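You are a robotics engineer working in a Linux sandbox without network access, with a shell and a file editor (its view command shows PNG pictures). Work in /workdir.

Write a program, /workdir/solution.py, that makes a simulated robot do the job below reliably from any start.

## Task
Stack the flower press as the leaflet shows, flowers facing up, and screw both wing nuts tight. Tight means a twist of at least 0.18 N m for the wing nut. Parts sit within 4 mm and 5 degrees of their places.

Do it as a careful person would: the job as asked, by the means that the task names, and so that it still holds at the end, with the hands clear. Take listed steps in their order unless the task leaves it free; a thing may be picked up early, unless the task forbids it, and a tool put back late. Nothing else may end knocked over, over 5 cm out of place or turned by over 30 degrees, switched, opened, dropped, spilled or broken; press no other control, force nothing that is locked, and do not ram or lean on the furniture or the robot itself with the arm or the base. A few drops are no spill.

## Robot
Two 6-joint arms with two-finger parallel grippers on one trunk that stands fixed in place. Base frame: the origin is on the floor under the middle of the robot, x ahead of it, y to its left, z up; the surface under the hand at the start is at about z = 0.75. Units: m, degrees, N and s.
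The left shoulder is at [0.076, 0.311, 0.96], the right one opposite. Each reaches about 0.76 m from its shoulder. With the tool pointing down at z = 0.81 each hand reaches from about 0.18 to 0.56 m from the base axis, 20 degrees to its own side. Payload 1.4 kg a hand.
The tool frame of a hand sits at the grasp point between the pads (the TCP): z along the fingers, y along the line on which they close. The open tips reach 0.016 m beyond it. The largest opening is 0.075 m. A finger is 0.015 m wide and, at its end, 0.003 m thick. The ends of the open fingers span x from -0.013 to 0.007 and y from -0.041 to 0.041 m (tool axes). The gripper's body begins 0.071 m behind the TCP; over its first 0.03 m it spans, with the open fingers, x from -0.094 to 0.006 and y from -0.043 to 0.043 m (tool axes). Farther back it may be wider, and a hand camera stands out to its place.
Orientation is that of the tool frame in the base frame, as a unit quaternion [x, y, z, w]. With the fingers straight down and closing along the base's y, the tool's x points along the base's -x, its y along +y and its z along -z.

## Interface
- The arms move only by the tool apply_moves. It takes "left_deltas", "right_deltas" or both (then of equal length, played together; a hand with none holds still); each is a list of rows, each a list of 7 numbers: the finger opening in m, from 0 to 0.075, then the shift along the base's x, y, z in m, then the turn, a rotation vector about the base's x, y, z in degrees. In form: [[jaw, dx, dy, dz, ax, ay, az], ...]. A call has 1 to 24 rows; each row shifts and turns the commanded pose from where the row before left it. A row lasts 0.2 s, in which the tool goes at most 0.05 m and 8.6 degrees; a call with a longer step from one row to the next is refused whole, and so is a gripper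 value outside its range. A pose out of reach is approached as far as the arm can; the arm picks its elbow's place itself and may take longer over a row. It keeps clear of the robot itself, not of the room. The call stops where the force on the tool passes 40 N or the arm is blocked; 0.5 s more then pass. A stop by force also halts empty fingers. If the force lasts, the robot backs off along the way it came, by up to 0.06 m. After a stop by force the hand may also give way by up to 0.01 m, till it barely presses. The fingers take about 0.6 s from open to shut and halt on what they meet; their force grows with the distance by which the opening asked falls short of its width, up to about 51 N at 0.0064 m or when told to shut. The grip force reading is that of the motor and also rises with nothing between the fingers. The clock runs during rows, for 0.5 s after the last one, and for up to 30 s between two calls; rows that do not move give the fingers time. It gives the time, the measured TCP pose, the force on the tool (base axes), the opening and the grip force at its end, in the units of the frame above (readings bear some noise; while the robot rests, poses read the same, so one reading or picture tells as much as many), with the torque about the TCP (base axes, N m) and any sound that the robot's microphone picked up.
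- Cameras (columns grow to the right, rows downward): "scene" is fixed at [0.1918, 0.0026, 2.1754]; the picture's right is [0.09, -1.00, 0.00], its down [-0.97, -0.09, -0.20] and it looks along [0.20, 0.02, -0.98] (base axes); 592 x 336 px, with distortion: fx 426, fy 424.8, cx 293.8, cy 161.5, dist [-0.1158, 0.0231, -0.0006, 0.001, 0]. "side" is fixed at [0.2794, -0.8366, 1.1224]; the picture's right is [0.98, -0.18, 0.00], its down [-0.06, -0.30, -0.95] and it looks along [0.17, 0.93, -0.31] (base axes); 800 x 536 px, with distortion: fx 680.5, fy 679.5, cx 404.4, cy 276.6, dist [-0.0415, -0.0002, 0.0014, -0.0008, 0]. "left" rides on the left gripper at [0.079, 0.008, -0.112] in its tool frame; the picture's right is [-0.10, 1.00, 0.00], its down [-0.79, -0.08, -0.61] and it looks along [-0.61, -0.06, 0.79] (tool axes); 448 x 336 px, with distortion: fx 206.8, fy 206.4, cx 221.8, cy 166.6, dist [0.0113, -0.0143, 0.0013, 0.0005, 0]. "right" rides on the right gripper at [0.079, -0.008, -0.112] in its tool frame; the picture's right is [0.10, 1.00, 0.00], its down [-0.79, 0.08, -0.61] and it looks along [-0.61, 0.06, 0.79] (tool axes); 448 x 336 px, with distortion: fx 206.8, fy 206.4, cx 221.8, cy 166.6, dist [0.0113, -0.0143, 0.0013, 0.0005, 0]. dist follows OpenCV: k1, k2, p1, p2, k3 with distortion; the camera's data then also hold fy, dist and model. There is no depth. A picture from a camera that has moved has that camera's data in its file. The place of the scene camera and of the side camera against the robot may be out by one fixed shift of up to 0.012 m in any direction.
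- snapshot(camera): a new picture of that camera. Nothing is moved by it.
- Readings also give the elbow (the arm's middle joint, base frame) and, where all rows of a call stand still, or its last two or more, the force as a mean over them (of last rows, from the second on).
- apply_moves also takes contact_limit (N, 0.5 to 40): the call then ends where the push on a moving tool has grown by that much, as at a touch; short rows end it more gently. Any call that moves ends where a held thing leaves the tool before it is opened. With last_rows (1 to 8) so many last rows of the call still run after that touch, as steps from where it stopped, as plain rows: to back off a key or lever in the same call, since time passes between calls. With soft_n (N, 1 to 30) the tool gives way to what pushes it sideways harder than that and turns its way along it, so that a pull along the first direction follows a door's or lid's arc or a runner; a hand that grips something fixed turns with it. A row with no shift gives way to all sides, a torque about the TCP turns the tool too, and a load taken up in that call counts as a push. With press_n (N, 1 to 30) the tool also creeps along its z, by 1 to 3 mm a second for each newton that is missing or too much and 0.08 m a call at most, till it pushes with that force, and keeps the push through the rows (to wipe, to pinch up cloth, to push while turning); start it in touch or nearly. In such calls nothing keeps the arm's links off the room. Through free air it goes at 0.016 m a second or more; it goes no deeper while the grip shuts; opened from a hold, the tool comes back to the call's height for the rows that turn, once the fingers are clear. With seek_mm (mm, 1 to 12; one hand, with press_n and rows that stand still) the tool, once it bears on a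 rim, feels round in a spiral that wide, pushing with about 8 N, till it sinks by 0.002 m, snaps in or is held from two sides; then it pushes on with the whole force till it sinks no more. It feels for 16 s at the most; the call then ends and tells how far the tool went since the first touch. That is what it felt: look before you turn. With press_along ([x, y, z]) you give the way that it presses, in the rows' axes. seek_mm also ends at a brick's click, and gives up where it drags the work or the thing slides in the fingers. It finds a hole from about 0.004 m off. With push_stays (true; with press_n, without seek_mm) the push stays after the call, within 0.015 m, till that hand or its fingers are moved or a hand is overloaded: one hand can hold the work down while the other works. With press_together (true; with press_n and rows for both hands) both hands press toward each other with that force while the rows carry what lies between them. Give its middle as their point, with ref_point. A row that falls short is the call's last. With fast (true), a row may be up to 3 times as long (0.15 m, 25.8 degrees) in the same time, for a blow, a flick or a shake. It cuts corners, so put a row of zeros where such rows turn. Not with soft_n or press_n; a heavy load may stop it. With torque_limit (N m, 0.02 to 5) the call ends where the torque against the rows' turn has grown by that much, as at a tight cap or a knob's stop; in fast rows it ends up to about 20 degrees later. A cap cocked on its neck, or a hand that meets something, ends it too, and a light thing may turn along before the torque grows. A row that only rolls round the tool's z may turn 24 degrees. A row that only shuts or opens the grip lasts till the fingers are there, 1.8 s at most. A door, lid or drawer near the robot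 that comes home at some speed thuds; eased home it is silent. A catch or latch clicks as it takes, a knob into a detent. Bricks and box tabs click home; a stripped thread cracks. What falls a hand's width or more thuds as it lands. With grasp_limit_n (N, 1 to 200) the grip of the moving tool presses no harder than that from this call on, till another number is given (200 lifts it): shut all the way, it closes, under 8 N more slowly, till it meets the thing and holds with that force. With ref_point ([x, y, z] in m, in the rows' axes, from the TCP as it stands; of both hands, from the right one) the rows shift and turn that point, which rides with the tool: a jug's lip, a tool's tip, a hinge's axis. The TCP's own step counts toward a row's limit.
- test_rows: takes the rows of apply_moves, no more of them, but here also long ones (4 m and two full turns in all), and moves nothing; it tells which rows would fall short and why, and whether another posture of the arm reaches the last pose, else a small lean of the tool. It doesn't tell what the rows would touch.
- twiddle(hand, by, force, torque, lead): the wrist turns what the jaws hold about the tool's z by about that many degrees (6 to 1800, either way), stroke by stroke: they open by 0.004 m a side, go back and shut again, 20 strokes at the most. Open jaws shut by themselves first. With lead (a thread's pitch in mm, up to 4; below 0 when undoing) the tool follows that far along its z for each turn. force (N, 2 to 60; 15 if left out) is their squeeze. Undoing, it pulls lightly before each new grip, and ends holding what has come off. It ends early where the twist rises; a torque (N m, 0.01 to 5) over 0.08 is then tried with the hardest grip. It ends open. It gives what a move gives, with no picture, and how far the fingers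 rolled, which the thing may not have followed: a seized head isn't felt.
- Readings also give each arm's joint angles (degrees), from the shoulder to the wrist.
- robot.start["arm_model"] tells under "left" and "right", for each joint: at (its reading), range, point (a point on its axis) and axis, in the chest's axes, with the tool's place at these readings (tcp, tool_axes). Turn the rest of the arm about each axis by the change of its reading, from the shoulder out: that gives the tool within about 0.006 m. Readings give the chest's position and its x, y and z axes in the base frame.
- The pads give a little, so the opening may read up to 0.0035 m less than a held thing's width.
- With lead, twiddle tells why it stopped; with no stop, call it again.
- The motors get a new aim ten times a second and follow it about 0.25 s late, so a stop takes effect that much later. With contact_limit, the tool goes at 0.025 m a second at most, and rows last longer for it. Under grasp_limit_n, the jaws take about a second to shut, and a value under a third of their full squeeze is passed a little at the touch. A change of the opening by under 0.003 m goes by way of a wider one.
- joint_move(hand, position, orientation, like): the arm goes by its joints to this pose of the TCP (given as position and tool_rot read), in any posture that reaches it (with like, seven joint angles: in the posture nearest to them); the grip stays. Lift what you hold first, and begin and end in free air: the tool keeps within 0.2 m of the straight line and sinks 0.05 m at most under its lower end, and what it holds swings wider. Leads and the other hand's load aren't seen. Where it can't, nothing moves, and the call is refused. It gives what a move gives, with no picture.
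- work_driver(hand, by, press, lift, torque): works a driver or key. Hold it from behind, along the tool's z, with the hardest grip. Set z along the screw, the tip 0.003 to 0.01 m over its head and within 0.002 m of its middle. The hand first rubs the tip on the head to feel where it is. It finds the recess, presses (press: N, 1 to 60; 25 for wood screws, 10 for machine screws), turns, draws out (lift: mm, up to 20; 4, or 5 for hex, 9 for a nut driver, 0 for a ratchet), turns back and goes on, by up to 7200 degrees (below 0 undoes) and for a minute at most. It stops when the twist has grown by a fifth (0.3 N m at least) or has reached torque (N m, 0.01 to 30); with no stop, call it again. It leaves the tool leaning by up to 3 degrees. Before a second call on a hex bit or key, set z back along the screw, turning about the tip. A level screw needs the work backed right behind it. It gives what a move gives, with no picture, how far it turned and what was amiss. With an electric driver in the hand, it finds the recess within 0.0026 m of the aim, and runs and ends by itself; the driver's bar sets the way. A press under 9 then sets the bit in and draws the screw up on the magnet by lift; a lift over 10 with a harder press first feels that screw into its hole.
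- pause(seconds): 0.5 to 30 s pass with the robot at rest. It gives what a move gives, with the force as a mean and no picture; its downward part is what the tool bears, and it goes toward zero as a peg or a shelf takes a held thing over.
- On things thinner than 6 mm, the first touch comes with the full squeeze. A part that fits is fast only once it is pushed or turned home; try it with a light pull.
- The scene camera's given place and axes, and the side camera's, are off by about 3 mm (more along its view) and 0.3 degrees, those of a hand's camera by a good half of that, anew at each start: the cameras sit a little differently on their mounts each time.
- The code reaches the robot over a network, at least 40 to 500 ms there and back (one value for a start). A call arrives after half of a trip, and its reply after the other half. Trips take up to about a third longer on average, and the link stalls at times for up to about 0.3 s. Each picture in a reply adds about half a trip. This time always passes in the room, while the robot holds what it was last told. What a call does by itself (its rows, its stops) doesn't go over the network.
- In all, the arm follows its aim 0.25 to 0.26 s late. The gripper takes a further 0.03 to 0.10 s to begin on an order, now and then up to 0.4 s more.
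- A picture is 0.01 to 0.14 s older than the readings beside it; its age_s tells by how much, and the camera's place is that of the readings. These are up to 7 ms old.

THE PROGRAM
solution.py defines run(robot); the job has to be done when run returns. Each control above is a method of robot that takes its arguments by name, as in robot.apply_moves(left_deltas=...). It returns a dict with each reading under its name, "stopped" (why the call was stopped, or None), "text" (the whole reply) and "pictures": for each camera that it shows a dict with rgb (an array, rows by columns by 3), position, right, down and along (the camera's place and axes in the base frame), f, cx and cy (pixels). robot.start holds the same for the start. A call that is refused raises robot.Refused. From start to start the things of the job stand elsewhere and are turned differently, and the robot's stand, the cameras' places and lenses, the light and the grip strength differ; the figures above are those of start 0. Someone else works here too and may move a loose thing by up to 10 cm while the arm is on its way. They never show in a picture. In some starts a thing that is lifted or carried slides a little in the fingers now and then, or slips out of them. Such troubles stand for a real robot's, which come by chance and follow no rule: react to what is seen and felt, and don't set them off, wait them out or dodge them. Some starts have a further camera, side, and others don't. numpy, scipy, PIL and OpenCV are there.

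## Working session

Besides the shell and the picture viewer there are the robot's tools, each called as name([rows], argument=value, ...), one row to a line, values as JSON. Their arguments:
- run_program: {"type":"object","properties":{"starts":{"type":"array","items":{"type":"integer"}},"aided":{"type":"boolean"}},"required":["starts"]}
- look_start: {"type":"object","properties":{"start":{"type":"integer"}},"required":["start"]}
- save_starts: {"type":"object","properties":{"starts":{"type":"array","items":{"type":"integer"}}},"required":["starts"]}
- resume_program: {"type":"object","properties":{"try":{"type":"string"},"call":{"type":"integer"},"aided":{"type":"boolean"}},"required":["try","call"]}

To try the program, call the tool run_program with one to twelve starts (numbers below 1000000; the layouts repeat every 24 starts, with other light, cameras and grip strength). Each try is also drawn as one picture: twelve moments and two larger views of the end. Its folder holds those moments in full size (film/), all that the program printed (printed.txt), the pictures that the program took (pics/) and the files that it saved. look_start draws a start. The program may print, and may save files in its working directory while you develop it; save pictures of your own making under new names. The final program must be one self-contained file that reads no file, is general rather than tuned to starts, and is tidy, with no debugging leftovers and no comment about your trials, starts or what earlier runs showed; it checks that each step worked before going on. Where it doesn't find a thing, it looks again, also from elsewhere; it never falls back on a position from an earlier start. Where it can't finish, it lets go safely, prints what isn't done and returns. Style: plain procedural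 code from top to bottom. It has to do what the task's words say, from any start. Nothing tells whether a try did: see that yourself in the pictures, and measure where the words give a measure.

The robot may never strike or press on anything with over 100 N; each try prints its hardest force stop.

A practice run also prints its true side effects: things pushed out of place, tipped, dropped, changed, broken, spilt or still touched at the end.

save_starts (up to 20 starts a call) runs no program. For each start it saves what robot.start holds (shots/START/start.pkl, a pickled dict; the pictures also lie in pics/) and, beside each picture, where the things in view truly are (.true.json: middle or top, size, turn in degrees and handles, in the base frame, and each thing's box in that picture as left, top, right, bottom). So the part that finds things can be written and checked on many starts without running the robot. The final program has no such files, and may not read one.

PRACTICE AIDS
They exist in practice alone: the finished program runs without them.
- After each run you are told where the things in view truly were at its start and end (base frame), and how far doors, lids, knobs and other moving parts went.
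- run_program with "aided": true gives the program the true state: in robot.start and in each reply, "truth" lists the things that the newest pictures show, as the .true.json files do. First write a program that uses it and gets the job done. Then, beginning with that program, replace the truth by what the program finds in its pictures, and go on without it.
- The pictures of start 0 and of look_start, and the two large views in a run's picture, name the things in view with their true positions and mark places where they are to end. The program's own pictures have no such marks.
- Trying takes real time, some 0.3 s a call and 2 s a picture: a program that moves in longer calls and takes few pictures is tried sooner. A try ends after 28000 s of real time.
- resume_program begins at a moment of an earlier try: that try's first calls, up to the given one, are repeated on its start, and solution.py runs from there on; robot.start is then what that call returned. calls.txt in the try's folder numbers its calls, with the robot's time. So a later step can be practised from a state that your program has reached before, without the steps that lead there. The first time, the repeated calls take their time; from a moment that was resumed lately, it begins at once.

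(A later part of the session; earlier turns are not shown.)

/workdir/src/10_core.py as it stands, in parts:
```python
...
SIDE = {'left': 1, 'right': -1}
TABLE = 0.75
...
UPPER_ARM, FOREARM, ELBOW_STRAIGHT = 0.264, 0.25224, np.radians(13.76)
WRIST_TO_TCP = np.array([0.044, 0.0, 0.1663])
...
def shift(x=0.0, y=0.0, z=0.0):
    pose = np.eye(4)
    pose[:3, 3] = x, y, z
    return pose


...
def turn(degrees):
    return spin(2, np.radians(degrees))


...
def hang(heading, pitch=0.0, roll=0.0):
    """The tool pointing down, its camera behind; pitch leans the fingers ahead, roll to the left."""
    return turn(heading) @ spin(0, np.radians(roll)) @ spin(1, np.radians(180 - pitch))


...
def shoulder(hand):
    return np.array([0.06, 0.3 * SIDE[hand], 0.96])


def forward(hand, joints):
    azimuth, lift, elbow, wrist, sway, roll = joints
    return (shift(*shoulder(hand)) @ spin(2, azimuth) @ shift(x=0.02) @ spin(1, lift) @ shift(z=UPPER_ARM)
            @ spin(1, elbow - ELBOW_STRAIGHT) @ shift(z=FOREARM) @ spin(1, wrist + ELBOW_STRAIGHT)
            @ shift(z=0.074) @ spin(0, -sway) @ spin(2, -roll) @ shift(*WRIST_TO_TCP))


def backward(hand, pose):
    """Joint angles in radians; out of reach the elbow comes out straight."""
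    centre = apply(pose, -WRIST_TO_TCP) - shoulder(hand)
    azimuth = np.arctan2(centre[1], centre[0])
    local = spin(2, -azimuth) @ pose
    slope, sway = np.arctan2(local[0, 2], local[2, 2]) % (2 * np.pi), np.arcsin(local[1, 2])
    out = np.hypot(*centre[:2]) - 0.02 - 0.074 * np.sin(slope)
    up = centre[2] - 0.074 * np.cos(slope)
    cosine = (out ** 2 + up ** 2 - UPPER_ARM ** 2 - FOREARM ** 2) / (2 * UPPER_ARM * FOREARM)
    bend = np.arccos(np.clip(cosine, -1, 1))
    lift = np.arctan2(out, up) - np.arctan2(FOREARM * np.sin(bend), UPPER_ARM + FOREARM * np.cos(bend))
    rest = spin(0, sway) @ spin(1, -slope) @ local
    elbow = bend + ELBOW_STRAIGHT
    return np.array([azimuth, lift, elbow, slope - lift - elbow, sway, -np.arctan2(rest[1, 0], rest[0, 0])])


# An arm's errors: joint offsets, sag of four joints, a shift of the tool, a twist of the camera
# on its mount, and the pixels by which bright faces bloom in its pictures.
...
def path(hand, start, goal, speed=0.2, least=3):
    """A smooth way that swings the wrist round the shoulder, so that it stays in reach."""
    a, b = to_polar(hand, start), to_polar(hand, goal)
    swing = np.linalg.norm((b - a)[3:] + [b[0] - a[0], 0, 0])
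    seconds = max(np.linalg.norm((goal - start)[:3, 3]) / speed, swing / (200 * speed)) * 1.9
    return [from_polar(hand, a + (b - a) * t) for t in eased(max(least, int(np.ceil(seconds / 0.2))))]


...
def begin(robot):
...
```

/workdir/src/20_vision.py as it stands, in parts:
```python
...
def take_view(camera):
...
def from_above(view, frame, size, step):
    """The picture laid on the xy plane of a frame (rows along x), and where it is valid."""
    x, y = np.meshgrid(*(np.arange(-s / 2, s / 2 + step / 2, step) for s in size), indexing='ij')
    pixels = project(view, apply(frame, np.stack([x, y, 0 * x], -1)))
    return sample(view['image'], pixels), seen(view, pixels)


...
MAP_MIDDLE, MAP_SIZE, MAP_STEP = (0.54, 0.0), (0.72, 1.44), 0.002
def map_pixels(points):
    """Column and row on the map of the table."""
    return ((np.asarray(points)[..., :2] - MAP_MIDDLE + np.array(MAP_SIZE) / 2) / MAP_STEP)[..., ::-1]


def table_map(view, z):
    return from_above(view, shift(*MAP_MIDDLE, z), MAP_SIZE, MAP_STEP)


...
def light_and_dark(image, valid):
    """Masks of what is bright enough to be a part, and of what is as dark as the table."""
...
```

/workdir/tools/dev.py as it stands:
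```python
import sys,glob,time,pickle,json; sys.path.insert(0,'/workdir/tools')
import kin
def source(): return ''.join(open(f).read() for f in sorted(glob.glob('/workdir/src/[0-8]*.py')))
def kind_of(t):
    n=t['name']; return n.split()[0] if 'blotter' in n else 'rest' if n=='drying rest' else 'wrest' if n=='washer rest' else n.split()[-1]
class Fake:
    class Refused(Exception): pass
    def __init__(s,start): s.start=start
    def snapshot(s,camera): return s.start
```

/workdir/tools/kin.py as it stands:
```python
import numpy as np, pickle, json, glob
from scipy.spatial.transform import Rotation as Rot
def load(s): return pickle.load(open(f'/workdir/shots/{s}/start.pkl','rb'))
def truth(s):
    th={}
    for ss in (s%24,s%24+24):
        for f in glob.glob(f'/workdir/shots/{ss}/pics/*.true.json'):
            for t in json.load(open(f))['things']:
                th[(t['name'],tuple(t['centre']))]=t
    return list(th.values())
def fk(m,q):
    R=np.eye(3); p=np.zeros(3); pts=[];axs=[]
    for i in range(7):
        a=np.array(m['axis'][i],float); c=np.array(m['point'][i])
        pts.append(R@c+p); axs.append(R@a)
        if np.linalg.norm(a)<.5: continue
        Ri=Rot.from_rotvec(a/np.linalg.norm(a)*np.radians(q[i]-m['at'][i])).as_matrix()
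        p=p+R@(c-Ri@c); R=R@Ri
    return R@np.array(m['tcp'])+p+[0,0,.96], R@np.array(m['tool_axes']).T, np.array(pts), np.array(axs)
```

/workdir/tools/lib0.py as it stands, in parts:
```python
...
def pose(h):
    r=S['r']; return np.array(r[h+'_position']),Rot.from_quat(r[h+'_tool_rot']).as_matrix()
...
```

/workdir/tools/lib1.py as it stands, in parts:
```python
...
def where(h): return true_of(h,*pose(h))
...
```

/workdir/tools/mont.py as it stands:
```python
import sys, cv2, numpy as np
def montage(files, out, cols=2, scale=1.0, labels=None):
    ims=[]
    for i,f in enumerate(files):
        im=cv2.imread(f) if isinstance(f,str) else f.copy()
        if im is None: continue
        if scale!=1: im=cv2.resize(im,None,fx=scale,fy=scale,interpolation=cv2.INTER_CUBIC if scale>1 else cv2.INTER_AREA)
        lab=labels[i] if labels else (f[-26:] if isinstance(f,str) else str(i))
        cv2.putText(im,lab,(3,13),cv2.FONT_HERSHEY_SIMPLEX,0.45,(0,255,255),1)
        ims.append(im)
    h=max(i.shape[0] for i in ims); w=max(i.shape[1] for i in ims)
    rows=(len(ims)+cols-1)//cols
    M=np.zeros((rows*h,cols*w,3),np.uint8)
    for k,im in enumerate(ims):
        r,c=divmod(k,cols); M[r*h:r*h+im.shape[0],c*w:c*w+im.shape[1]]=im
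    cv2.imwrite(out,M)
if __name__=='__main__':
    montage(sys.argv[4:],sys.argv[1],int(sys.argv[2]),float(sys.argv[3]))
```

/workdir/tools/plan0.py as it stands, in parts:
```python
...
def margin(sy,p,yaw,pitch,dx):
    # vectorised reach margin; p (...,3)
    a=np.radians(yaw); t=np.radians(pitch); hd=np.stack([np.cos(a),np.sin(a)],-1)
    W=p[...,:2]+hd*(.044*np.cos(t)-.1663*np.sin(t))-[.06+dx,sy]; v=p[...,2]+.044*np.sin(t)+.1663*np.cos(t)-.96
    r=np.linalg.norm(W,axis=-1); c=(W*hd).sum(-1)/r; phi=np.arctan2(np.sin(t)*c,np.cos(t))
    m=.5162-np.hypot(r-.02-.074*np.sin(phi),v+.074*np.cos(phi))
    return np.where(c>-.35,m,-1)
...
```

View /workdir/view/a.png

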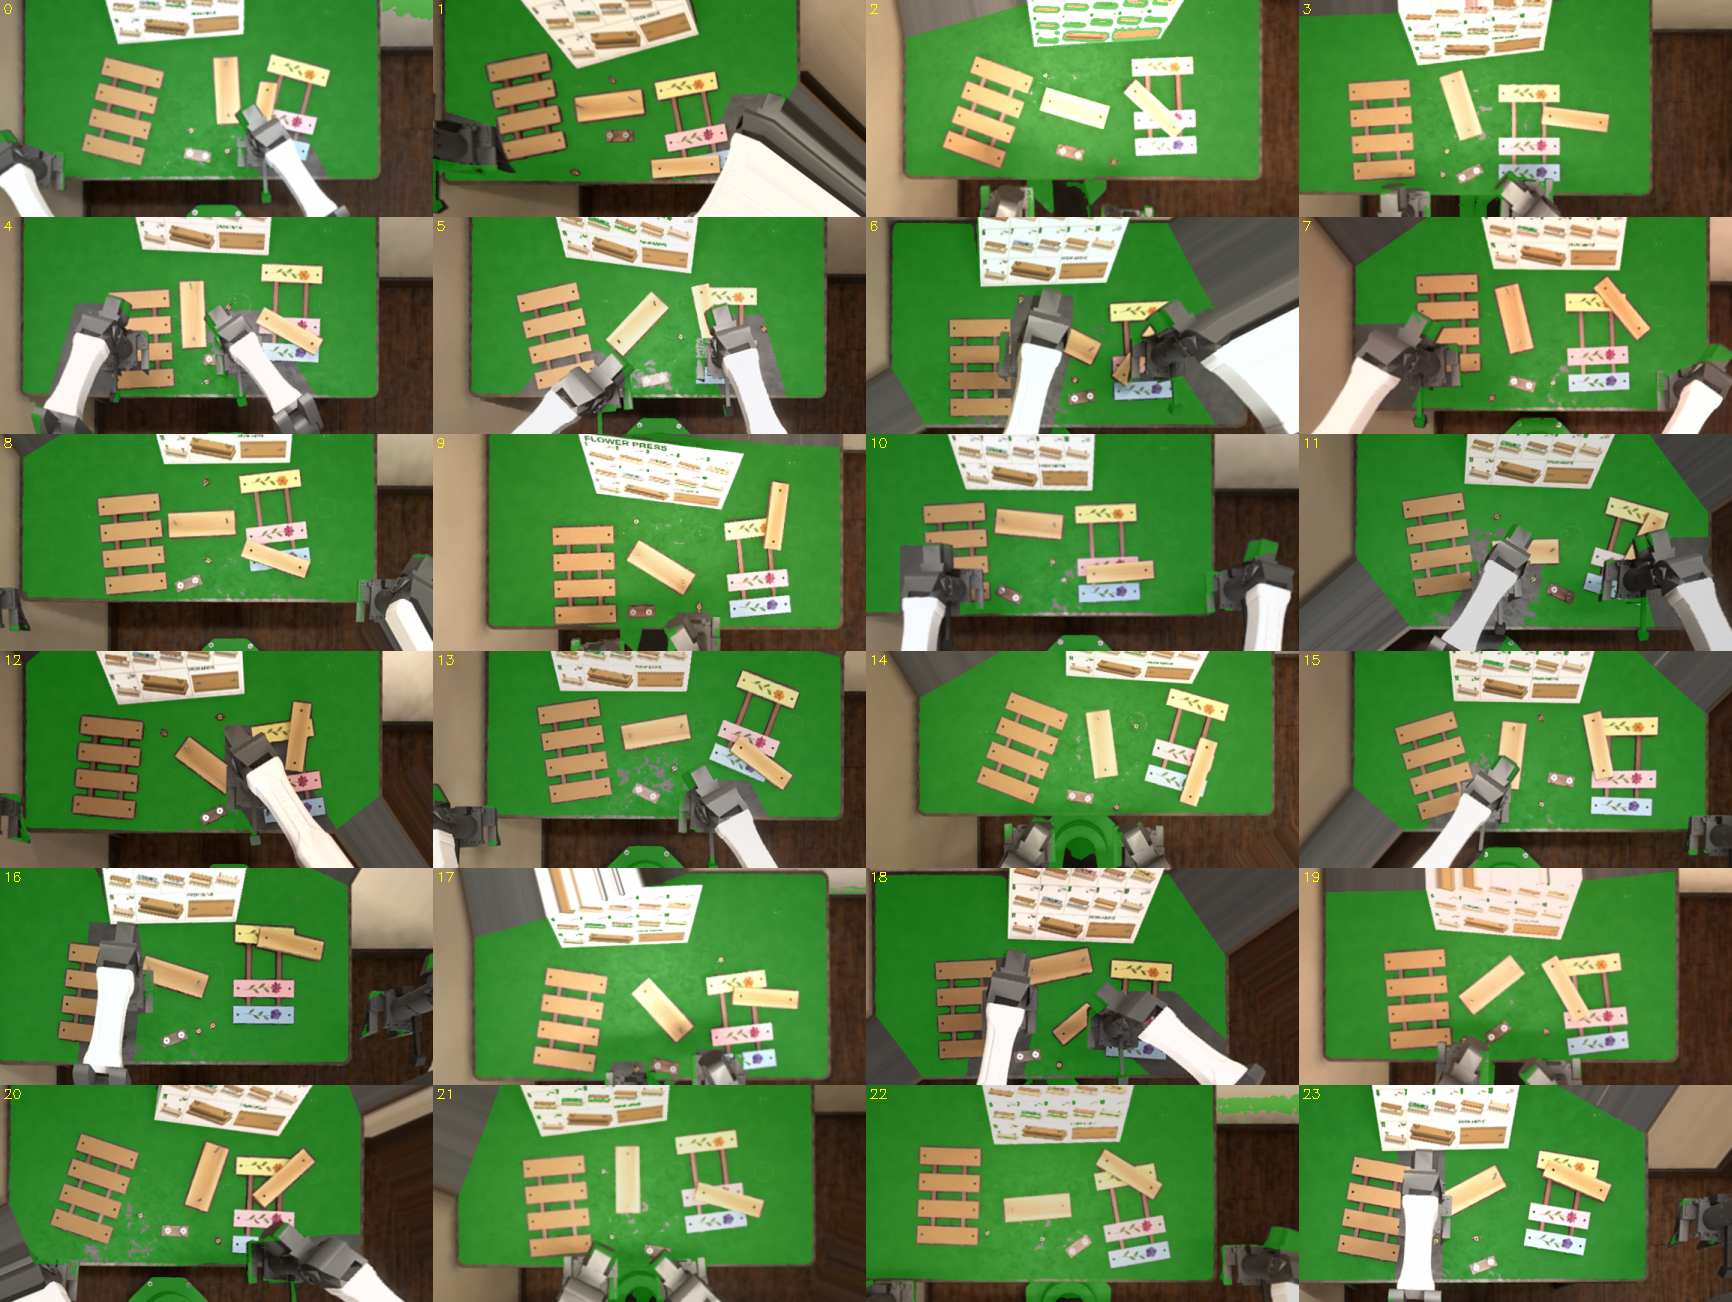

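```bash
cd /workdir; cat > tools/plan1.py <<'E'
import sys; sys.path.insert(0,'/workdir/tools')
from dev import *; exec(source())
from scipy.ndimage import distance_transform_edt as edt
exec(open('/workdir/tools/plan0.py').read().split('X,Y,A=')[0].split('edt\n')[1])
X,Y,A=np.meshgrid(np.arange(.26,.7,.01),np.arange(-.2,.35,.01),np.arange(-90,90,7.5),indexing='ij')
U=np.stack([np.cos(np.radians(A)),np.sin(np.radians(A))],-1); V=np.stack([-U[...,1],U[...,0]],-1); C=np.stack([X,Y],-1)
need=[]
for sy in(.3,-.3):
    best=np.full(X.shape,99.)
    for pitch in(40,35,30,25,20,15,10,5,0):
        for e in(1,-1):
            p=np.concatenate([C-e*U*.075,np.full(X.shape+(1,),.83)],-1)
            best=np.where(margin(sy,p,A+(e<0)*180,pitch,0)>.012,np.minimum(best,pitch),best)
    need.append(best)
rad=np.max([np.min([np.linalg.norm(C+e*U*.085-[.06,sy],axis=-1) for sy in(.3,-.3)],0) for e in(1,-1)],0)
for s in range(24):
    d=kin.load(s); begin(Fake(d)); v=take_view('scene')
    image,valid=table_map(v,TABLE); bright,dark=light_and_dark(image,valid)
    sh=np.log(cv2.blur(image,(5,5))+8); tint=sh-sh.mean(2,keepdims=True)
    r,c=(slice(*sorted(map_pixels([(0.36,-0.3),(0.66,0.3)])[:,i].astype(int))) for i in(1,0))
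    tab=(np.linalg.norm(tint-np.median(tint[r,c][dark[r,c]],axis=0),axis=2)<.1)&dark
    f=tab[:,160:600].sum(1)/np.maximum(valid[:,160:600].sum(1),1); near=.18+.002*(np.flatnonzero(f[:110]<.3).max()+1)
    T=kin.truth(s); o=[]
    for nuts,wr in((1,1),(0,1),(0,0)):
      m=np.ones((450,700),np.uint8); m[:int((near+.0)/.002)]=0
      for t in T:
        n=t['name']
        if 'base' in n or 'board' in n or ('nut' in n and not nuts) or ('washer' in n and not wr): continue
        a=np.radians(t['yaw']); u=np.array([np.cos(a),np.sin(a)]); v=np.array([-u[1],u[0]]); c=np.array(t['centre'][:2]); sz=t['size']
        if 'nut' in n: sz=(.05,.05)
        if n=='washer': sz=(.04,.036)
        pts=np.array([(c+i*u*sz[0]/2+j*v*sz[1]/2+[0,.7])[::-1]/.002 for i,j in((1,1),(-1,1),(-1,-1),(1,-1))]); cv2.fillPoly(m,[pts.astype(np.int32)],0)
      D=edt(m)*.002; cl=np.full(X.shape,1.)
      for i in np.linspace(-.11,.11,12):
        for j in(-.04,0,.04):
            P=C+i*U+j*V; cl=np.minimum(cl,D[(P[...,0]/.002).astype(int),((P[...,1]+.7)/.002).astype(int)])
      free=cl>.012; p=np.maximum(*need)
      cost=np.where(free&(p<=35),np.maximum(rad,.47)+p*.001,9); k=np.unravel_index(cost.argmin(),cost.shape)
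      o.append('(%.2f %5.2f %3d) p %2d %2d rad %.3f |'%(X[k],Y[k],A[k],need[0][k],need[1][k],rad[k]))
    print('%2d %.3f'%(s,near),*o)
E
python3 tools/plan1.py
```

```text
 0 0.310 (0.54  0.03  82) p 30 25 rad 0.529 | (0.45  0.02  75) p  0  0 rad 0.457 | (0.37  0.03 -90) p  0  0 rad 0.395 |
 1 0.298 (0.35  0.05 -90) p  0  0 rad 0.393 | (0.35  0.05 -90) p  0  0 rad 0.393 | (0.35  0.05 -90) p  0  0 rad 0.393 |
 2 0.310 (0.47  0.01  82) p  0  0 rad 0.469 | (0.47  0.01  82) p  0  0 rad 0.469 | (0.37 -0.05 -90) p  0  0 rad 0.408 |
 3 0.252 (0.47  0.18  67) p  0 25 rad 0.444 | (0.42  0.19  82) p  0 20 rad 0.399 | (0.38  0.12   0) p  0  0 rad 0.443 |
 4 0.304 (0.50  0.00 -90) p  5  5 rad 0.490 | (0.50  0.00 -90) p  5  5 rad 0.490 | (0.36 -0.14 -90) p  0  0 rad 0.387 |
 5 0.306 (0.42  0.03 -75) p  0  0 rad 0.455 | (0.42  0.03 -75) p  0  0 rad 0.455 | (0.36 -0.04 -90) p  0  0 rad 0.394 |
 6 0.210 (0.34  0.12  -7) p  0  0 rad 0.411 | (0.33  0.11 -45) p  0  0 rad 0.414 | (0.27  0.03 -90) p  0  0 rad 0.323 |
 7 0.264 (0.43 -0.05 -90) p  0  0 rad 0.455 | (0.41 -0.04  75) p  0  0 rad 0.453 | (0.32 -0.05 -90) p  0  0 rad 0.371 |
 8 0.350 (0.56  0.10   0) p  0 35 rad 0.618 | (0.49  0.01  82) p  0  0 rad 0.487 | (0.40 -0.01 -90) p  0  0 rad 0.408 |
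 9 0.258 (0.38 -0.08   0) p  0  0 rad 0.461 | (0.35 -0.13  67) p  0  0 rad 0.407 | (0.31 -0.14 -90) p  0  0 rad 0.350 |
10 0.302 (0.43  0.17  37) p  0 15 rad 0.444 | (0.41  0.14  60) p  0  5 rad 0.402 | (0.36  0.13 -90) p  0  0 rad 0.394 |
11 0.260 (0.32  0.02 -90) p  0  0 rad 0.350 | (0.32  0.02 -90) p  0  0 rad 0.350 | (0.32 -0.13 -90) p  0  0 rad 0.364 |
12 0.304 (0.40  0.10 -67) p  0  0 rad 0.465 | (0.40  0.10 -67) p  0  0 rad 0.465 | (0.36 -0.03 -90) p  0  0 rad 0.387 |
13 0.352 (0.41 -0.16 -90) p 15  0 rad 0.416 | (0.41 -0.16 -90) p 15  0 rad 0.416 | (0.41 -0.10 -90) p  0  0 rad 0.451 |
14 0.358 (0.50 -0.02 -90) p 10  0 rad 0.499 | (0.50 -0.02 -90) p 10  0 rad 0.499 | (0.41 -0.10 -90) p  0  0 rad 0.451 |
15 0.308 (0.49  0.02  82) p  0  5 rad 0.483 | (0.36 -0.13 -90) p  0  0 rad 0.394 | (0.36 -0.13 -90) p  0  0 rad 0.394 |
16 0.256 (0.31 -0.17 -90) p  0  0 rad 0.330 | (0.31 -0.17 -90) p  0  0 rad 0.330 | (0.31 -0.17 -90) p  0  0 rad 0.330 |
17 0.202 (0.32 -0.09  60) p  0  0 rad 0.415 | (0.31  0.04 -60) p  0  0 rad 0.396 | (0.26 -0.08 -90) p  0  0 rad 0.356 |
18 0.390 (0.46  0.00 -82) p  0  0 rad 0.464 | (0.45  0.04 -90) p  0  0 rad 0.466 | (0.45  0.04 -90) p  0  0 rad 0.466 |
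19 0.262 (0.44 -0.03 -90) p  0  0 rad 0.452 | (0.39 -0.11   0) p  0  0 rad 0.456 | (0.32 -0.04 -90) p  0  0 rad 0.364 |
20 0.306 (0.50  0.10  67) p  0 15 rad 0.494 | (0.49  0.07  67) p  0 10 rad 0.493 | (0.36  0.07 -90) p  0  0 rad 0.414 |
21 0.298 (0.46  0.02  75) p  0  0 rad 0.466 | (0.42  0.05 -75) p  0  0 rad 0.467 | (0.35 -0.15 -90) p  0  0 rad 0.373 |
22 0.250 (0.31  0.18 -90) p  0  5 rad 0.323 | (0.38  0.11 -15) p  0  0 rad 0.455 | (0.31  0.04 -90) p  0  0 rad 0.357 |
23 0.254 (0.47  0.09  60) p  0 10 rad 0.473 | (0.38  0.12 -75) p  0  0 rad 0.431 | (0.31  0.07 -90) p  0  0 rad 0.379 |
```

```bash
cd /workdir; python3 - <<'E'
import re
p='src/10_core.py'; s=open(p).read()
a=s.index('def backward'); b=s.index("# An arm's errors")
s=s[:a]+'''def backward(hand, pose):
    """Joint angles in radians for a pose, or an array of poses; out of reach the elbow comes out straight."""
    x, y, z = np.moveaxis(pose[..., :3, 3] - pose[..., :3, :3] @ WRIST_TO_TCP - shoulder(hand), -1, 0)
    azimuth = np.arctan2(y, x)
    cos, sin = np.cos(azimuth)[..., None], np.sin(azimuth)[..., None]
    ahead, left = cos * pose[..., 0, :] + sin * pose[..., 1, :], cos * pose[..., 1, :] - sin * pose[..., 0, :]
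    slope = np.arctan2(ahead[..., 2], pose[..., 2, 2]) % (2 * np.pi)
    out, up = np.hypot(x, y) - 0.02 - 0.074 * np.sin(slope), z - 0.074 * np.cos(slope)
    bend = np.arccos(np.clip((out ** 2 + up ** 2 - UPPER_ARM ** 2 - FOREARM ** 2) / (2 * UPPER_ARM * FOREARM), -1, 1))
    lift = np.arctan2(out, up) - np.arctan2(FOREARM * np.sin(bend), UPPER_ARM + FOREARM * np.cos(bend))
    elbow = bend + ELBOW_STRAIGHT
    return np.stack([azimuth, lift, elbow, slope - lift - elbow, np.arcsin(left[..., 2]),
                     -np.arctan2(left[..., 0], left[..., 1])], -1)


'''+s[b:]
open(p,'w').write(s)
E
cat > tools/nut0.py <<'E'
import sys; sys.path.insert(0,'/workdir/tools')
from dev import *; exec(source())
from mont import montage
P=shift(.4,.1,.8)@hang(30,20,10); begin(Fake(kin.load(0))); print(np.abs(forward('left',backward('left',P))-P).max(), kin.load(0)['arm_model']['left']['range'])
ims=[];lab=[]
for s in range(40):
    d=kin.load(s); begin(Fake(d)); v=take_view('scene')
    T=json.load(open(glob.glob(f'/workdir/shots/{s}/pics/*scene.true.json')[0]))['things']
    for t in [t for t in T if t['name'] in('wing nut','washer rest')]:
        im,ok=from_above(v,shift(*t['centre'])@turn(t['yaw']),(.12,.08),.001)
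        if ok.mean()>.9: ims.append(im[...,::-1].astype(np.uint8)); lab.append(str(s))
montage(ims,'/workdir/view/a.png',18,1,lab)
E
python3 tools/nut0.py
```

```text
2.220446049250313e-16 [[-148.0, 173.0], [-88.0, 118.0], [0.0, 0.0], [2.0, 175.0], [-88.0, 88.0], [2.0, 178.0], [-118.0, 118.0]]
```

View /workdir/view/a.png

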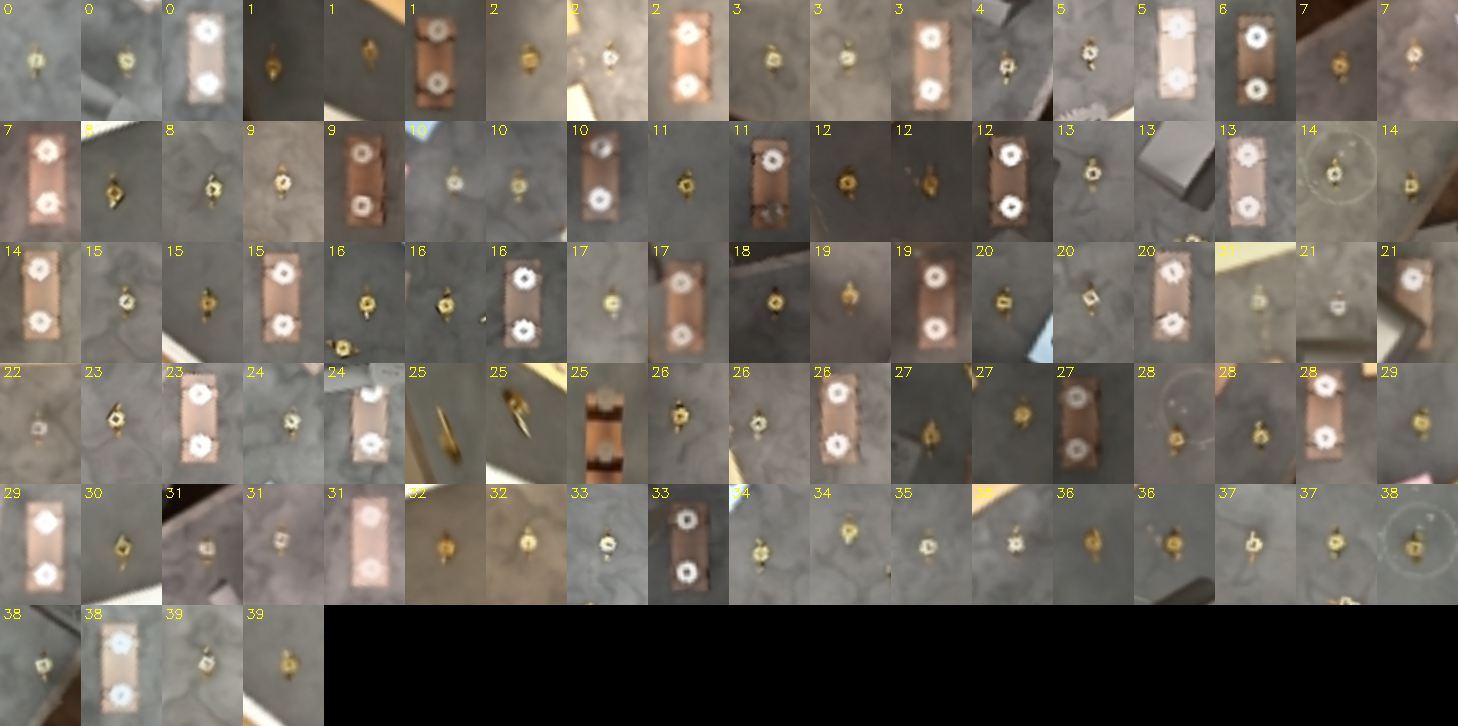

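```bash
cd /workdir; cat > src/25_table.py <<'E'
def map_points(pixels):
    return np.asarray(pixels)[..., ::-1] * MAP_STEP + MAP_MIDDLE - np.array(MAP_SIZE) / 2


def patch(size):
    return cv2.getStructuringElement(cv2.MORPH_ELLIPSE, (int(size / MAP_STEP) | 1,) * 2)


def shade_and_tint(image):
    shade = np.log(image + 8)
    return shade.mean(-1), shade - shade.mean(-1, keepdims=True)


def read_table(view):
    """Where the table is bare, where its edges are, and which small things stand on it."""
    image, valid = table_map(view, TABLE + 0.005)
    dark = light_and_dark(image, valid)[1]
    shade, tint = shade_and_tint(cv2.GaussianBlur(image, (0, 0), 1))
    middle = np.zeros(dark.shape, bool)
    middle[90:240, 210:510] = True
    like_table = dark & (np.linalg.norm(tint - np.median(tint[middle & dark], axis=0), axis=2) < 0.1)

    weight = cv2.GaussianBlur(like_table.astype(np.float32), (0, 0), 10) + 1e-6
    ground = cv2.GaussianBlur(image * like_table[..., None], (0, 0), 10) / weight[..., None]
    ground_shade, ground_tint = shade_and_tint(ground)
    odd = np.hypot(shade - ground_shade, 3 * np.linalg.norm(tint - ground_tint, axis=2))
    taken = ((odd > 0.3) | (weight < 0.05) | ~valid).astype(np.uint8)
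    large = cv2.morphologyEx(cv2.morphologyEx(taken, cv2.MORPH_CLOSE, patch(0.008)), cv2.MORPH_OPEN, patch(0.028))

    def extent(axis, band):
        share = like_table[band].sum(axis) / np.maximum(valid[band].sum(axis), 10)
        first, last = np.flatnonzero(cv2.blur(share[:, None], (1, 5)) > 0.35)[[0, -1]]
        return map_points([[first] * 2, [last] * 2])[:, 1 - axis]

    right, left = extent(0, np.s_[100:260])
    near = extent(1, np.s_[:, 150:300])[0]
    x, y = np.moveaxis(map_points(np.stack(np.meshgrid(*map(np.arange, dark.shape[::-1])), -1)), -1, 0)
    on_table = (x > near + 0.008) & (y > right + 0.012) & (y < left - 0.012)

    lone = on_table & (cv2.dilate(large | ~on_table, patch(0.018)) == 0)
    spot = cv2.GaussianBlur(odd * lone, (0, 0), 2) - cv2.GaussianBlur(odd * lone, (0, 0), 8)
    peaks = np.argwhere((spot > 0.06) & (spot == cv2.dilate(spot, patch(0.04))))
    spots = [(spot[tuple(peak)], map_points(peak[::-1])) for peak in peaks]
    return {'edges': (near, right, left), 'spots': sorted(spots, key=lambda s: -s[0]), 'large': large, 'taken': taken,
            'bare': on_table & (taken == 0), 'image': image}
E
cat > tools/tab0.py <<'E'
import sys; sys.path.insert(0,'/workdir/tools')
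from dev import *; exec(source())
from mont import montage
ims=[]
for s in range(40):
    d=kin.load(s); begin(Fake(d)); v=take_view('scene'); t=read_table(v)
    N=[np.array(x['centre'][:2]) for x in kin.truth(s) if x['name']=='wing nut']
    print(s,np.round(t['edges'],2),' '.join(('*' if any(np.linalg.norm(p-n)<.02 for n in N) else '')+'%d'%(100*q) for q,p in t['spots'][:8]),end=' || ' if s%2==0 else '\n')
    o=t['image'][...,::-1].astype(np.uint8).copy(); b=t['bare']; o[b]=(o[b]*.5+np.array([0,90,0])).astype(np.uint8); b=t['large']>0; o[b]=(o[b]*.5+np.array([90,0,0])).astype(np.uint8)
    for q,p in t['spots']: cv2.circle(o,tuple(map_pixels(p).astype(int)),12,(0,0,255),1)
    ims.append(o[::-1,::-1])
I=[int(a) for a in sys.argv[1:]]
montage([ims[i] for i in I],'/workdir/view/a.png',3,.8,[str(i) for i in I])
E
python3 tools/tab0.py 2 3 8 13 14 17 21 22 25 27 31 33
```

```text
0 [ 0.23 -0.54  0.64] 48 41 *39 *33 33 29 17 11 || 1 [ 0.3  -0.49  0.68] *102 *84 63 60 58 47 31 20
2 [ 0.31 -0.59  0.59] *71 51 46 44 43 32 29 25 || 3 [ 0.26 -0.45  0.72] *35 34 34 28 27 *23 22 21
4 [ 0.3  -0.53  0.64] 55 52 47 47 38 *35 *22 19 || 5 [ 0.3  -0.58  0.59] *25 21 20 18 16 10 9 9
6 [ 0.21 -0.43  0.63] 70 *68 53 17 13 12 10 9 || 7 [ 0.27 -0.64  0.53] *71 41 40 35 34 *29 24 21
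8 [ 0.35 -0.52  0.64] *76 55 53 49 45 *38 15 11 || 9 [ 0.26 -0.63  0.53] *80 43 40 35 *26 22 17 15
10 [ 0.3  -0.43  0.72] 49 *49 44 39 38 *30 26 13 || 11 [ 0.26 -0.64  0.53] *89 64 63 38 37 15 13 11
12 [ 0.28 -0.54  0.63] *106 *106 12 10 9 6 || 13 [ 0.31 -0.63  0.54] 64 64 61 59 *32 14 12 11
14 [ 0.36 -0.63  0.54] 48 45 *41 40 34 *23 16 7 || 15 [ 0.31 -0.63  0.54] *89 58 55 39 *25 10 9 8
16 [ 0.25 -0.72  0.72] *84 *70 68 63 62 61 13 10 || 17 [ 0.21 -0.59  0.58] 48 39 *37 37 21 13 13 12
18 [ 0.21 -0.47  0.69] *83 54 29 11 8 8 8 || 19 [ 0.26 -0.53  0.63] *63 41 39 20 9 9 7 6
20 [ 0.24 -0.48  0.69] *72 55 *29 26 18 11 10 10 || 21 [ 0.31 -0.54  0.63] 41 37 36 32 25 25 24 23
22 [ 0.25 -0.44  0.72] 38 35 35 26 21 *14 13 9 || 23 [ 0.25 -0.43  0.72] 71 65 62 *45 16 13 8 7
24 [ 0.31 -0.53  0.64] 49 42 31 *25 *20 17 14 12 || 25 [ 0.31 -0.38  0.65] 109 *95 14 13 9 7 7 6
26 [ 0.3  -0.58  0.59] *67 39 35 *22 11 11 9 9 || 27 [ 0.25 -0.44  0.72] *84 *80 50 48 10 9 7 7
28 [ 0.18 -0.53  0.64] *60 *58 50 49 44 39 24 19 || 29 [ 0.31 -0.59  0.59] *69 40 19 13 11 9 8 8
30 [ 0.18 -0.53  0.63] *66 64 48 42 40 39 33 33 || 31 [ 0.26 -0.64  0.54] 47 46 41 41 *28 *19 15 12
32 [ 0.36 -0.54  0.65] *77 46 41 37 36 *30 20 20 || 33 [ 0.26 -0.64  0.53] 44 42 40 *31 22 20 12 11
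34 [ 0.18 -0.65  0.72] *54 53 49 49 48 *45 18 17 || 35 [ 0.25 -0.64  0.53] 40 37 *33 *28 22 22 15 13
36 [ 0.31 -0.51  0.64] *99 *92 60 59 24 19 18 17 || 37 [ 0.36 -0.64  0.53] 63 62 61 60 *52 *32 18 10
38 [ 0.3  -0.64  0.53] 65 *63 57 57 40 *31 26 9 || 39 [ 0.3  -0.63  0.54] *66 54 48 *21 18 17 11 10
```

View /workdir/view/a.png

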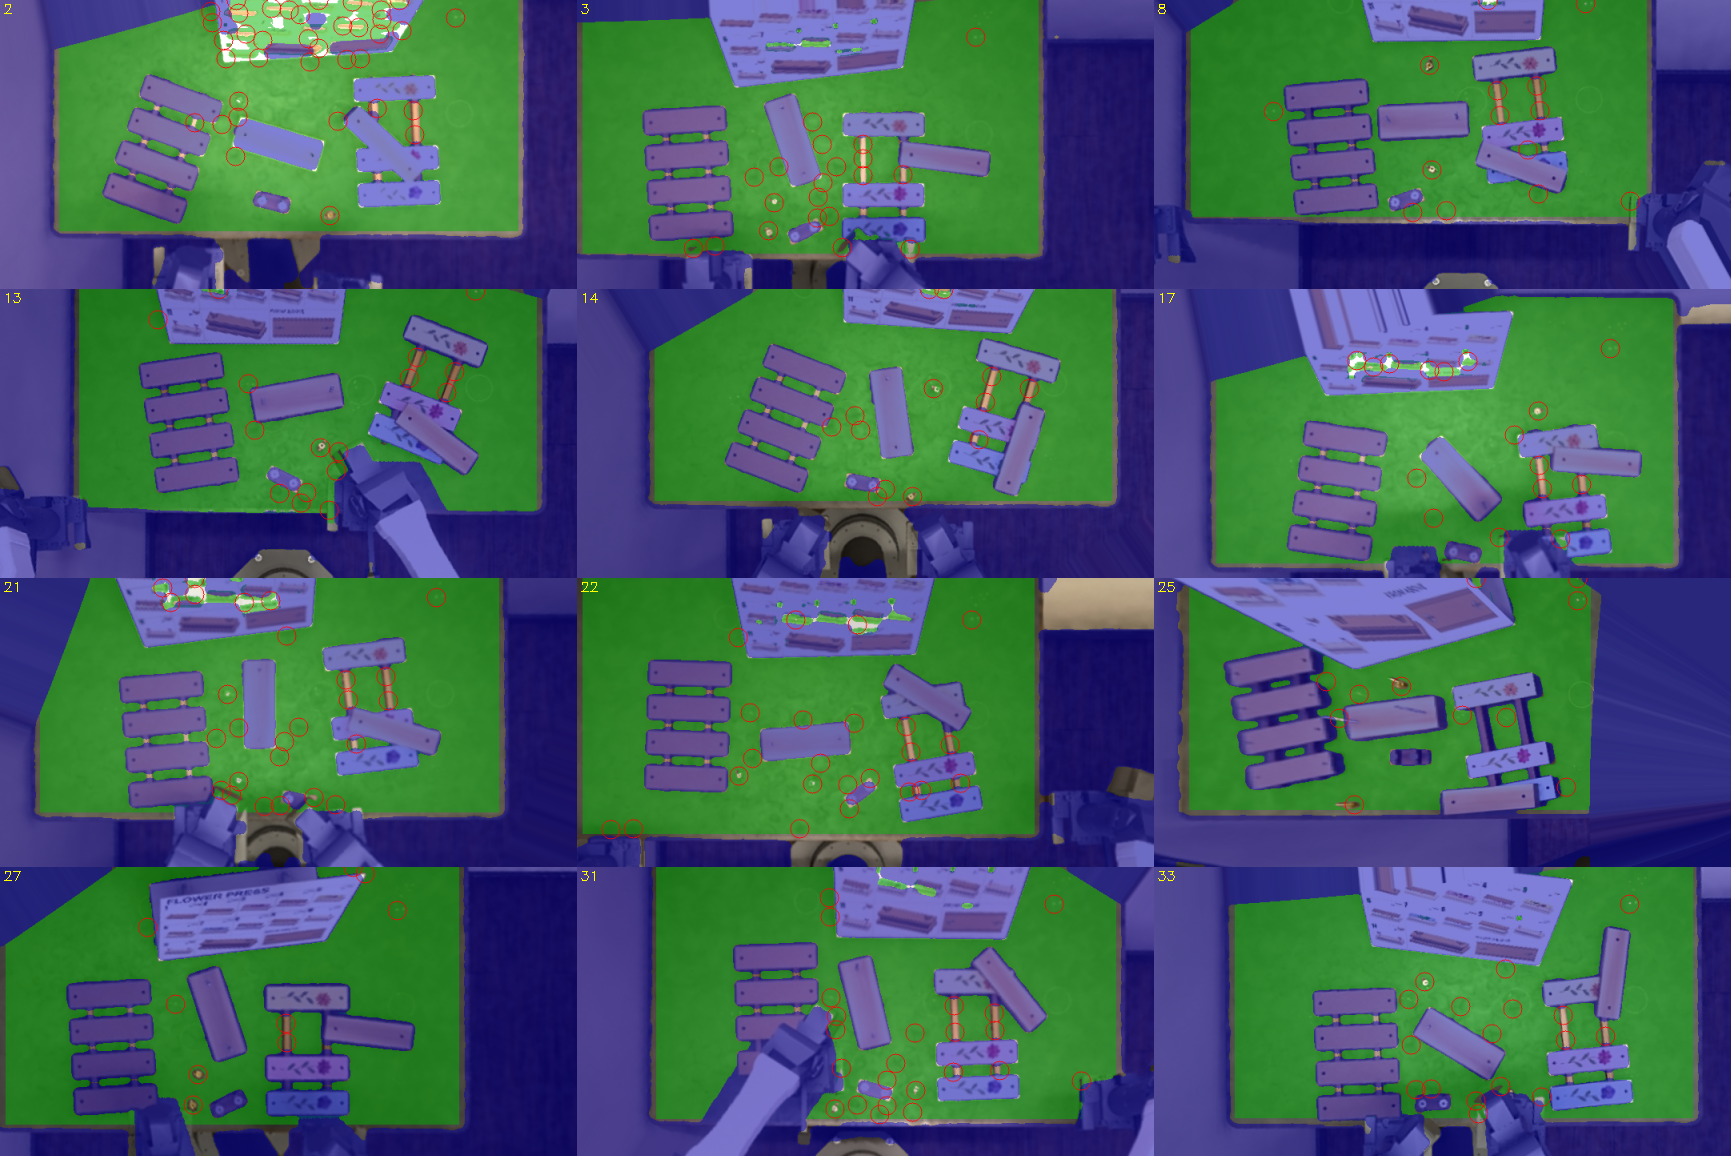

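```bash
cd /workdir; cat > tools/nut1.py <<'E'
import sys; sys.path.insert(0,'/workdir/tools')
from dev import *; exec(source())
from mont import montage
ims=[];lab=[]
for s in range(40):
    d=kin.load(s); begin(Fake(d))
    for h in SIDE:
        T=json.load(open(glob.glob(f'/workdir/shots/{s}/pics/*{h}.true.json')[0]))['things']
        for t in [t for t in T if t['name'] in('wing nut','washer rest')]:
            l,u,r,b=t['box']; c=((l+r)/2,(u+b)/2)
            if 25<c[0]<423 and 20<c[1]<200: ims.append(cv2.getRectSubPix(d['pictures'][h]['rgb'][...,::-1].copy(),(64,44),c)); lab.append(str(s))
montage(ims[:64],'/workdir/view/a.png',8,3,lab)
E
python3 tools/nut1.py; ls runs/010_start10/pics | wc -l;  ls runs/009_start10/pics | wc -l; ls runs/008_start10/pics | wc -l; cat runs/009_start10/printed.txt | head -20 | cut -c1-200
```

```text
8
92
62
([0.526, 0.209], -35.0, [0.372, 0.398, 0.834], -86.0, 1)
(0, 0) ([0.526, 0.209], -35.0, [0.52, 0.213, 0.811], -35.0, 1) -> ([0.526, 0.209], -35.0, [0.523, 0.212, 0.807], -35.0, 0)
    t 128.0 [0.5034 0.2266 0.8135] err [ 3.8 -3.  19.3] F [-0.1, 0.6, 5.9] M [0.04, 0.09, -0.01] w 0.0549 58.1 None []
(0, 1.5) ([0.526, 0.209], -35.0, [0.522, 0.212, 0.812], -35.0, 1) -> ([0.526, 0.209], -35.0, [0.524, 0.212, 0.807], -35.0, 0)
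    t 142.8 [0.5046 0.2274 0.8136] err [ 4.6 -3.7 21.4] F [0.7, -0.7, 6.9] M [0.05, 0.09, -0.03] w 0.0549 58.0 None []
(0, 3) ([0.526, 0.209], -35.0, [0.522, 0.214, 0.812], -35.0, 1) -> ([0.526, 0.209], -35.0, [0.524, 0.214, 0.807], -35.0, 0)
    t 157.6 [0.5047 0.2296 0.8136] err [ 2.8 -2.9 16.8] F [0.3, 0.0, 6.4] M [0.04, 0.11, -0.03] w 0.0549 57.2 None []
(0, -1.5) ([0.527, 0.209], -35.0, [0.521, 0.211, 0.812], -35.0, 1) -> ([0.527, 0.209], -35.0, [0.524, 0.21, 0.807], -35.0, 0)
    t 172.4 [0.5045 0.2257 0.8136] err [ 4.8 -2.3 20.8] F [0.9, -0.3, 7.5] M [0.11, 0.07, -0.02] w 0.0549 58.5 None []
(0, -3) ([0.527, 0.209], -35.0, [0.52, 0.21, 0.812], -35.0, 1) -> ([0.527, 0.209], -35.0, [0.523, 0.209, 0.807], -35.0, 0)
    t 187.3 [0.5034 0.2233 0.8136] err [ 2.7 -2.5 15. ] F [0.8, 0.1, 3.6] M [0.15, 0.17, 0.01] w 0.0549 57.6 None []
(1.5, 0) ([0.527, 0.209], -35.0, [0.521, 0.212, 0.812], -35.0, 1) -> ([0.527, 0.209], -35.0, [0.524, 0.212, 0.807], -35.0, 0)
    t 202.1 [0.5049 0.2275 0.8135] err [ 4.8 -3.8 19.5] F [1.5, -0.7, 5.8] M [0.1, 0.1, 0.0] w 0.0549 57.7 None []
(3, 0) ([0.527, 0.209], -35.0, [0.519, 0.213, 0.812], -35.0, 1) -> ([0.527, 0.209], -35.0, [0.522, 0.212, 0.807], -35.0, 0)
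    t 217.0 [0.5026 0.2274 0.8135] err [ 3.8 -3.7 17.9] F [-1.1, 0.5, 5.8] M [0.02, 0.07, -0.02] w 0.0549 58.2 None []
(-1.5, 0) ([0.527, 0.209], -35.0, [0.523, 0.212, 0.811], -35.0, 1) -> ([0.527, 0.209], -35.0, [0.528, 0.211, 0.806], -35.0, 1)
    t 231.8 [0.5091 0.2249 0.8127] err [ 6.2 -3.2 17. ] F [-0.5, -0.1, 3.3] M [-0.1, -0.1, 0.0] w 0.0549 58.0 None []
(-3, 0) ([0.527, 0.209], -35.0, [0.524, 0.21, 0.812], -35.0, 1) -> ([0.527, 0.209], -35.0, [0.526, 0.21, 0.795], -35.0, 1)
    t 246.6 [0.5066 0.2238 0.8023] err [ 3.6 -3.   9.2] F [0.9, -0.8, 0.6] M [0.02, 0.06, 0.01] w 0.0549 57.9 None []Traceback (most recent call last):
  File "/workdir/tools/nut1.py", line 10, in <module>
    l,u,r,b=t['box']; c=((l+r)/2,(u+b)/2)
            ~^^^^^^^
KeyError: 'box'
```

View /workdir/view/a.png

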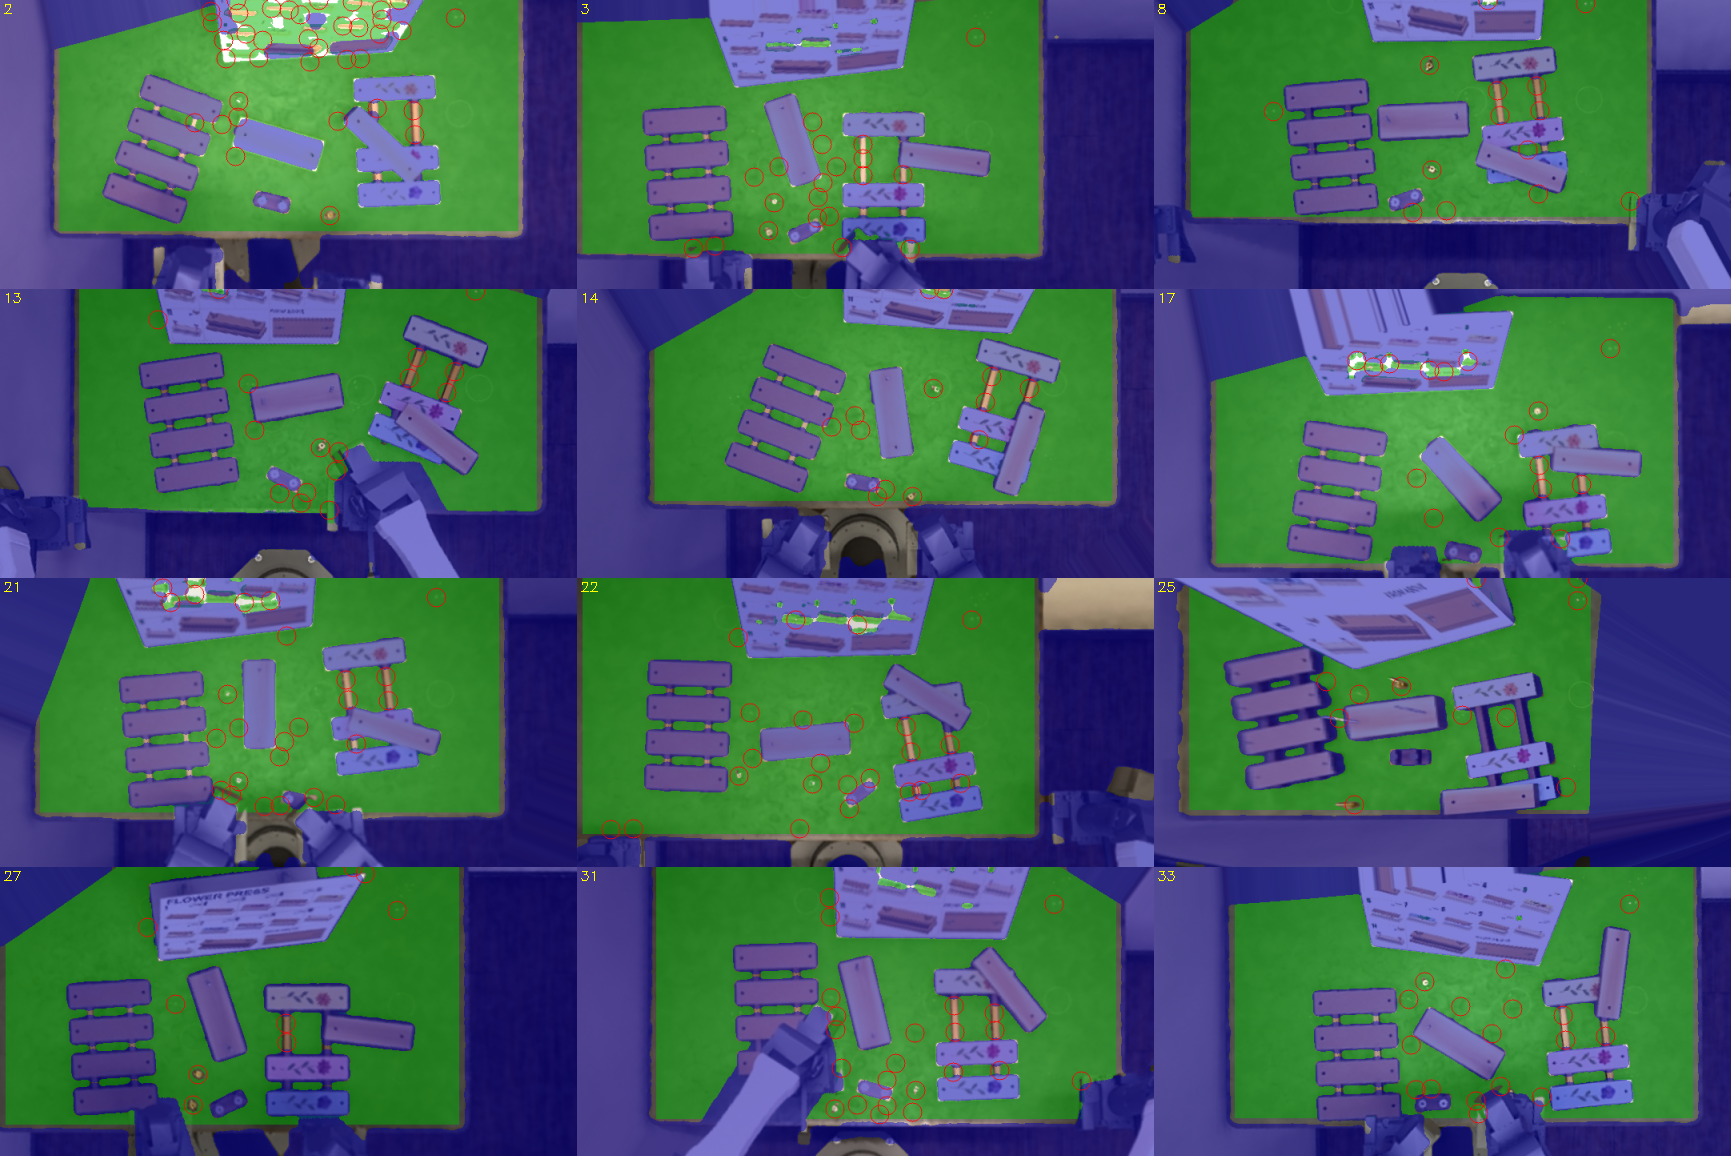

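```bash
cd /workdir; sed -i "s/if t\['name'\] in('wing nut','washer rest')\]/if t['name'] in('wing nut','washer rest') and 'box' in t]/" tools/nut1.py; python3 tools/nut1.py && echo ok
```

```text
ok
```

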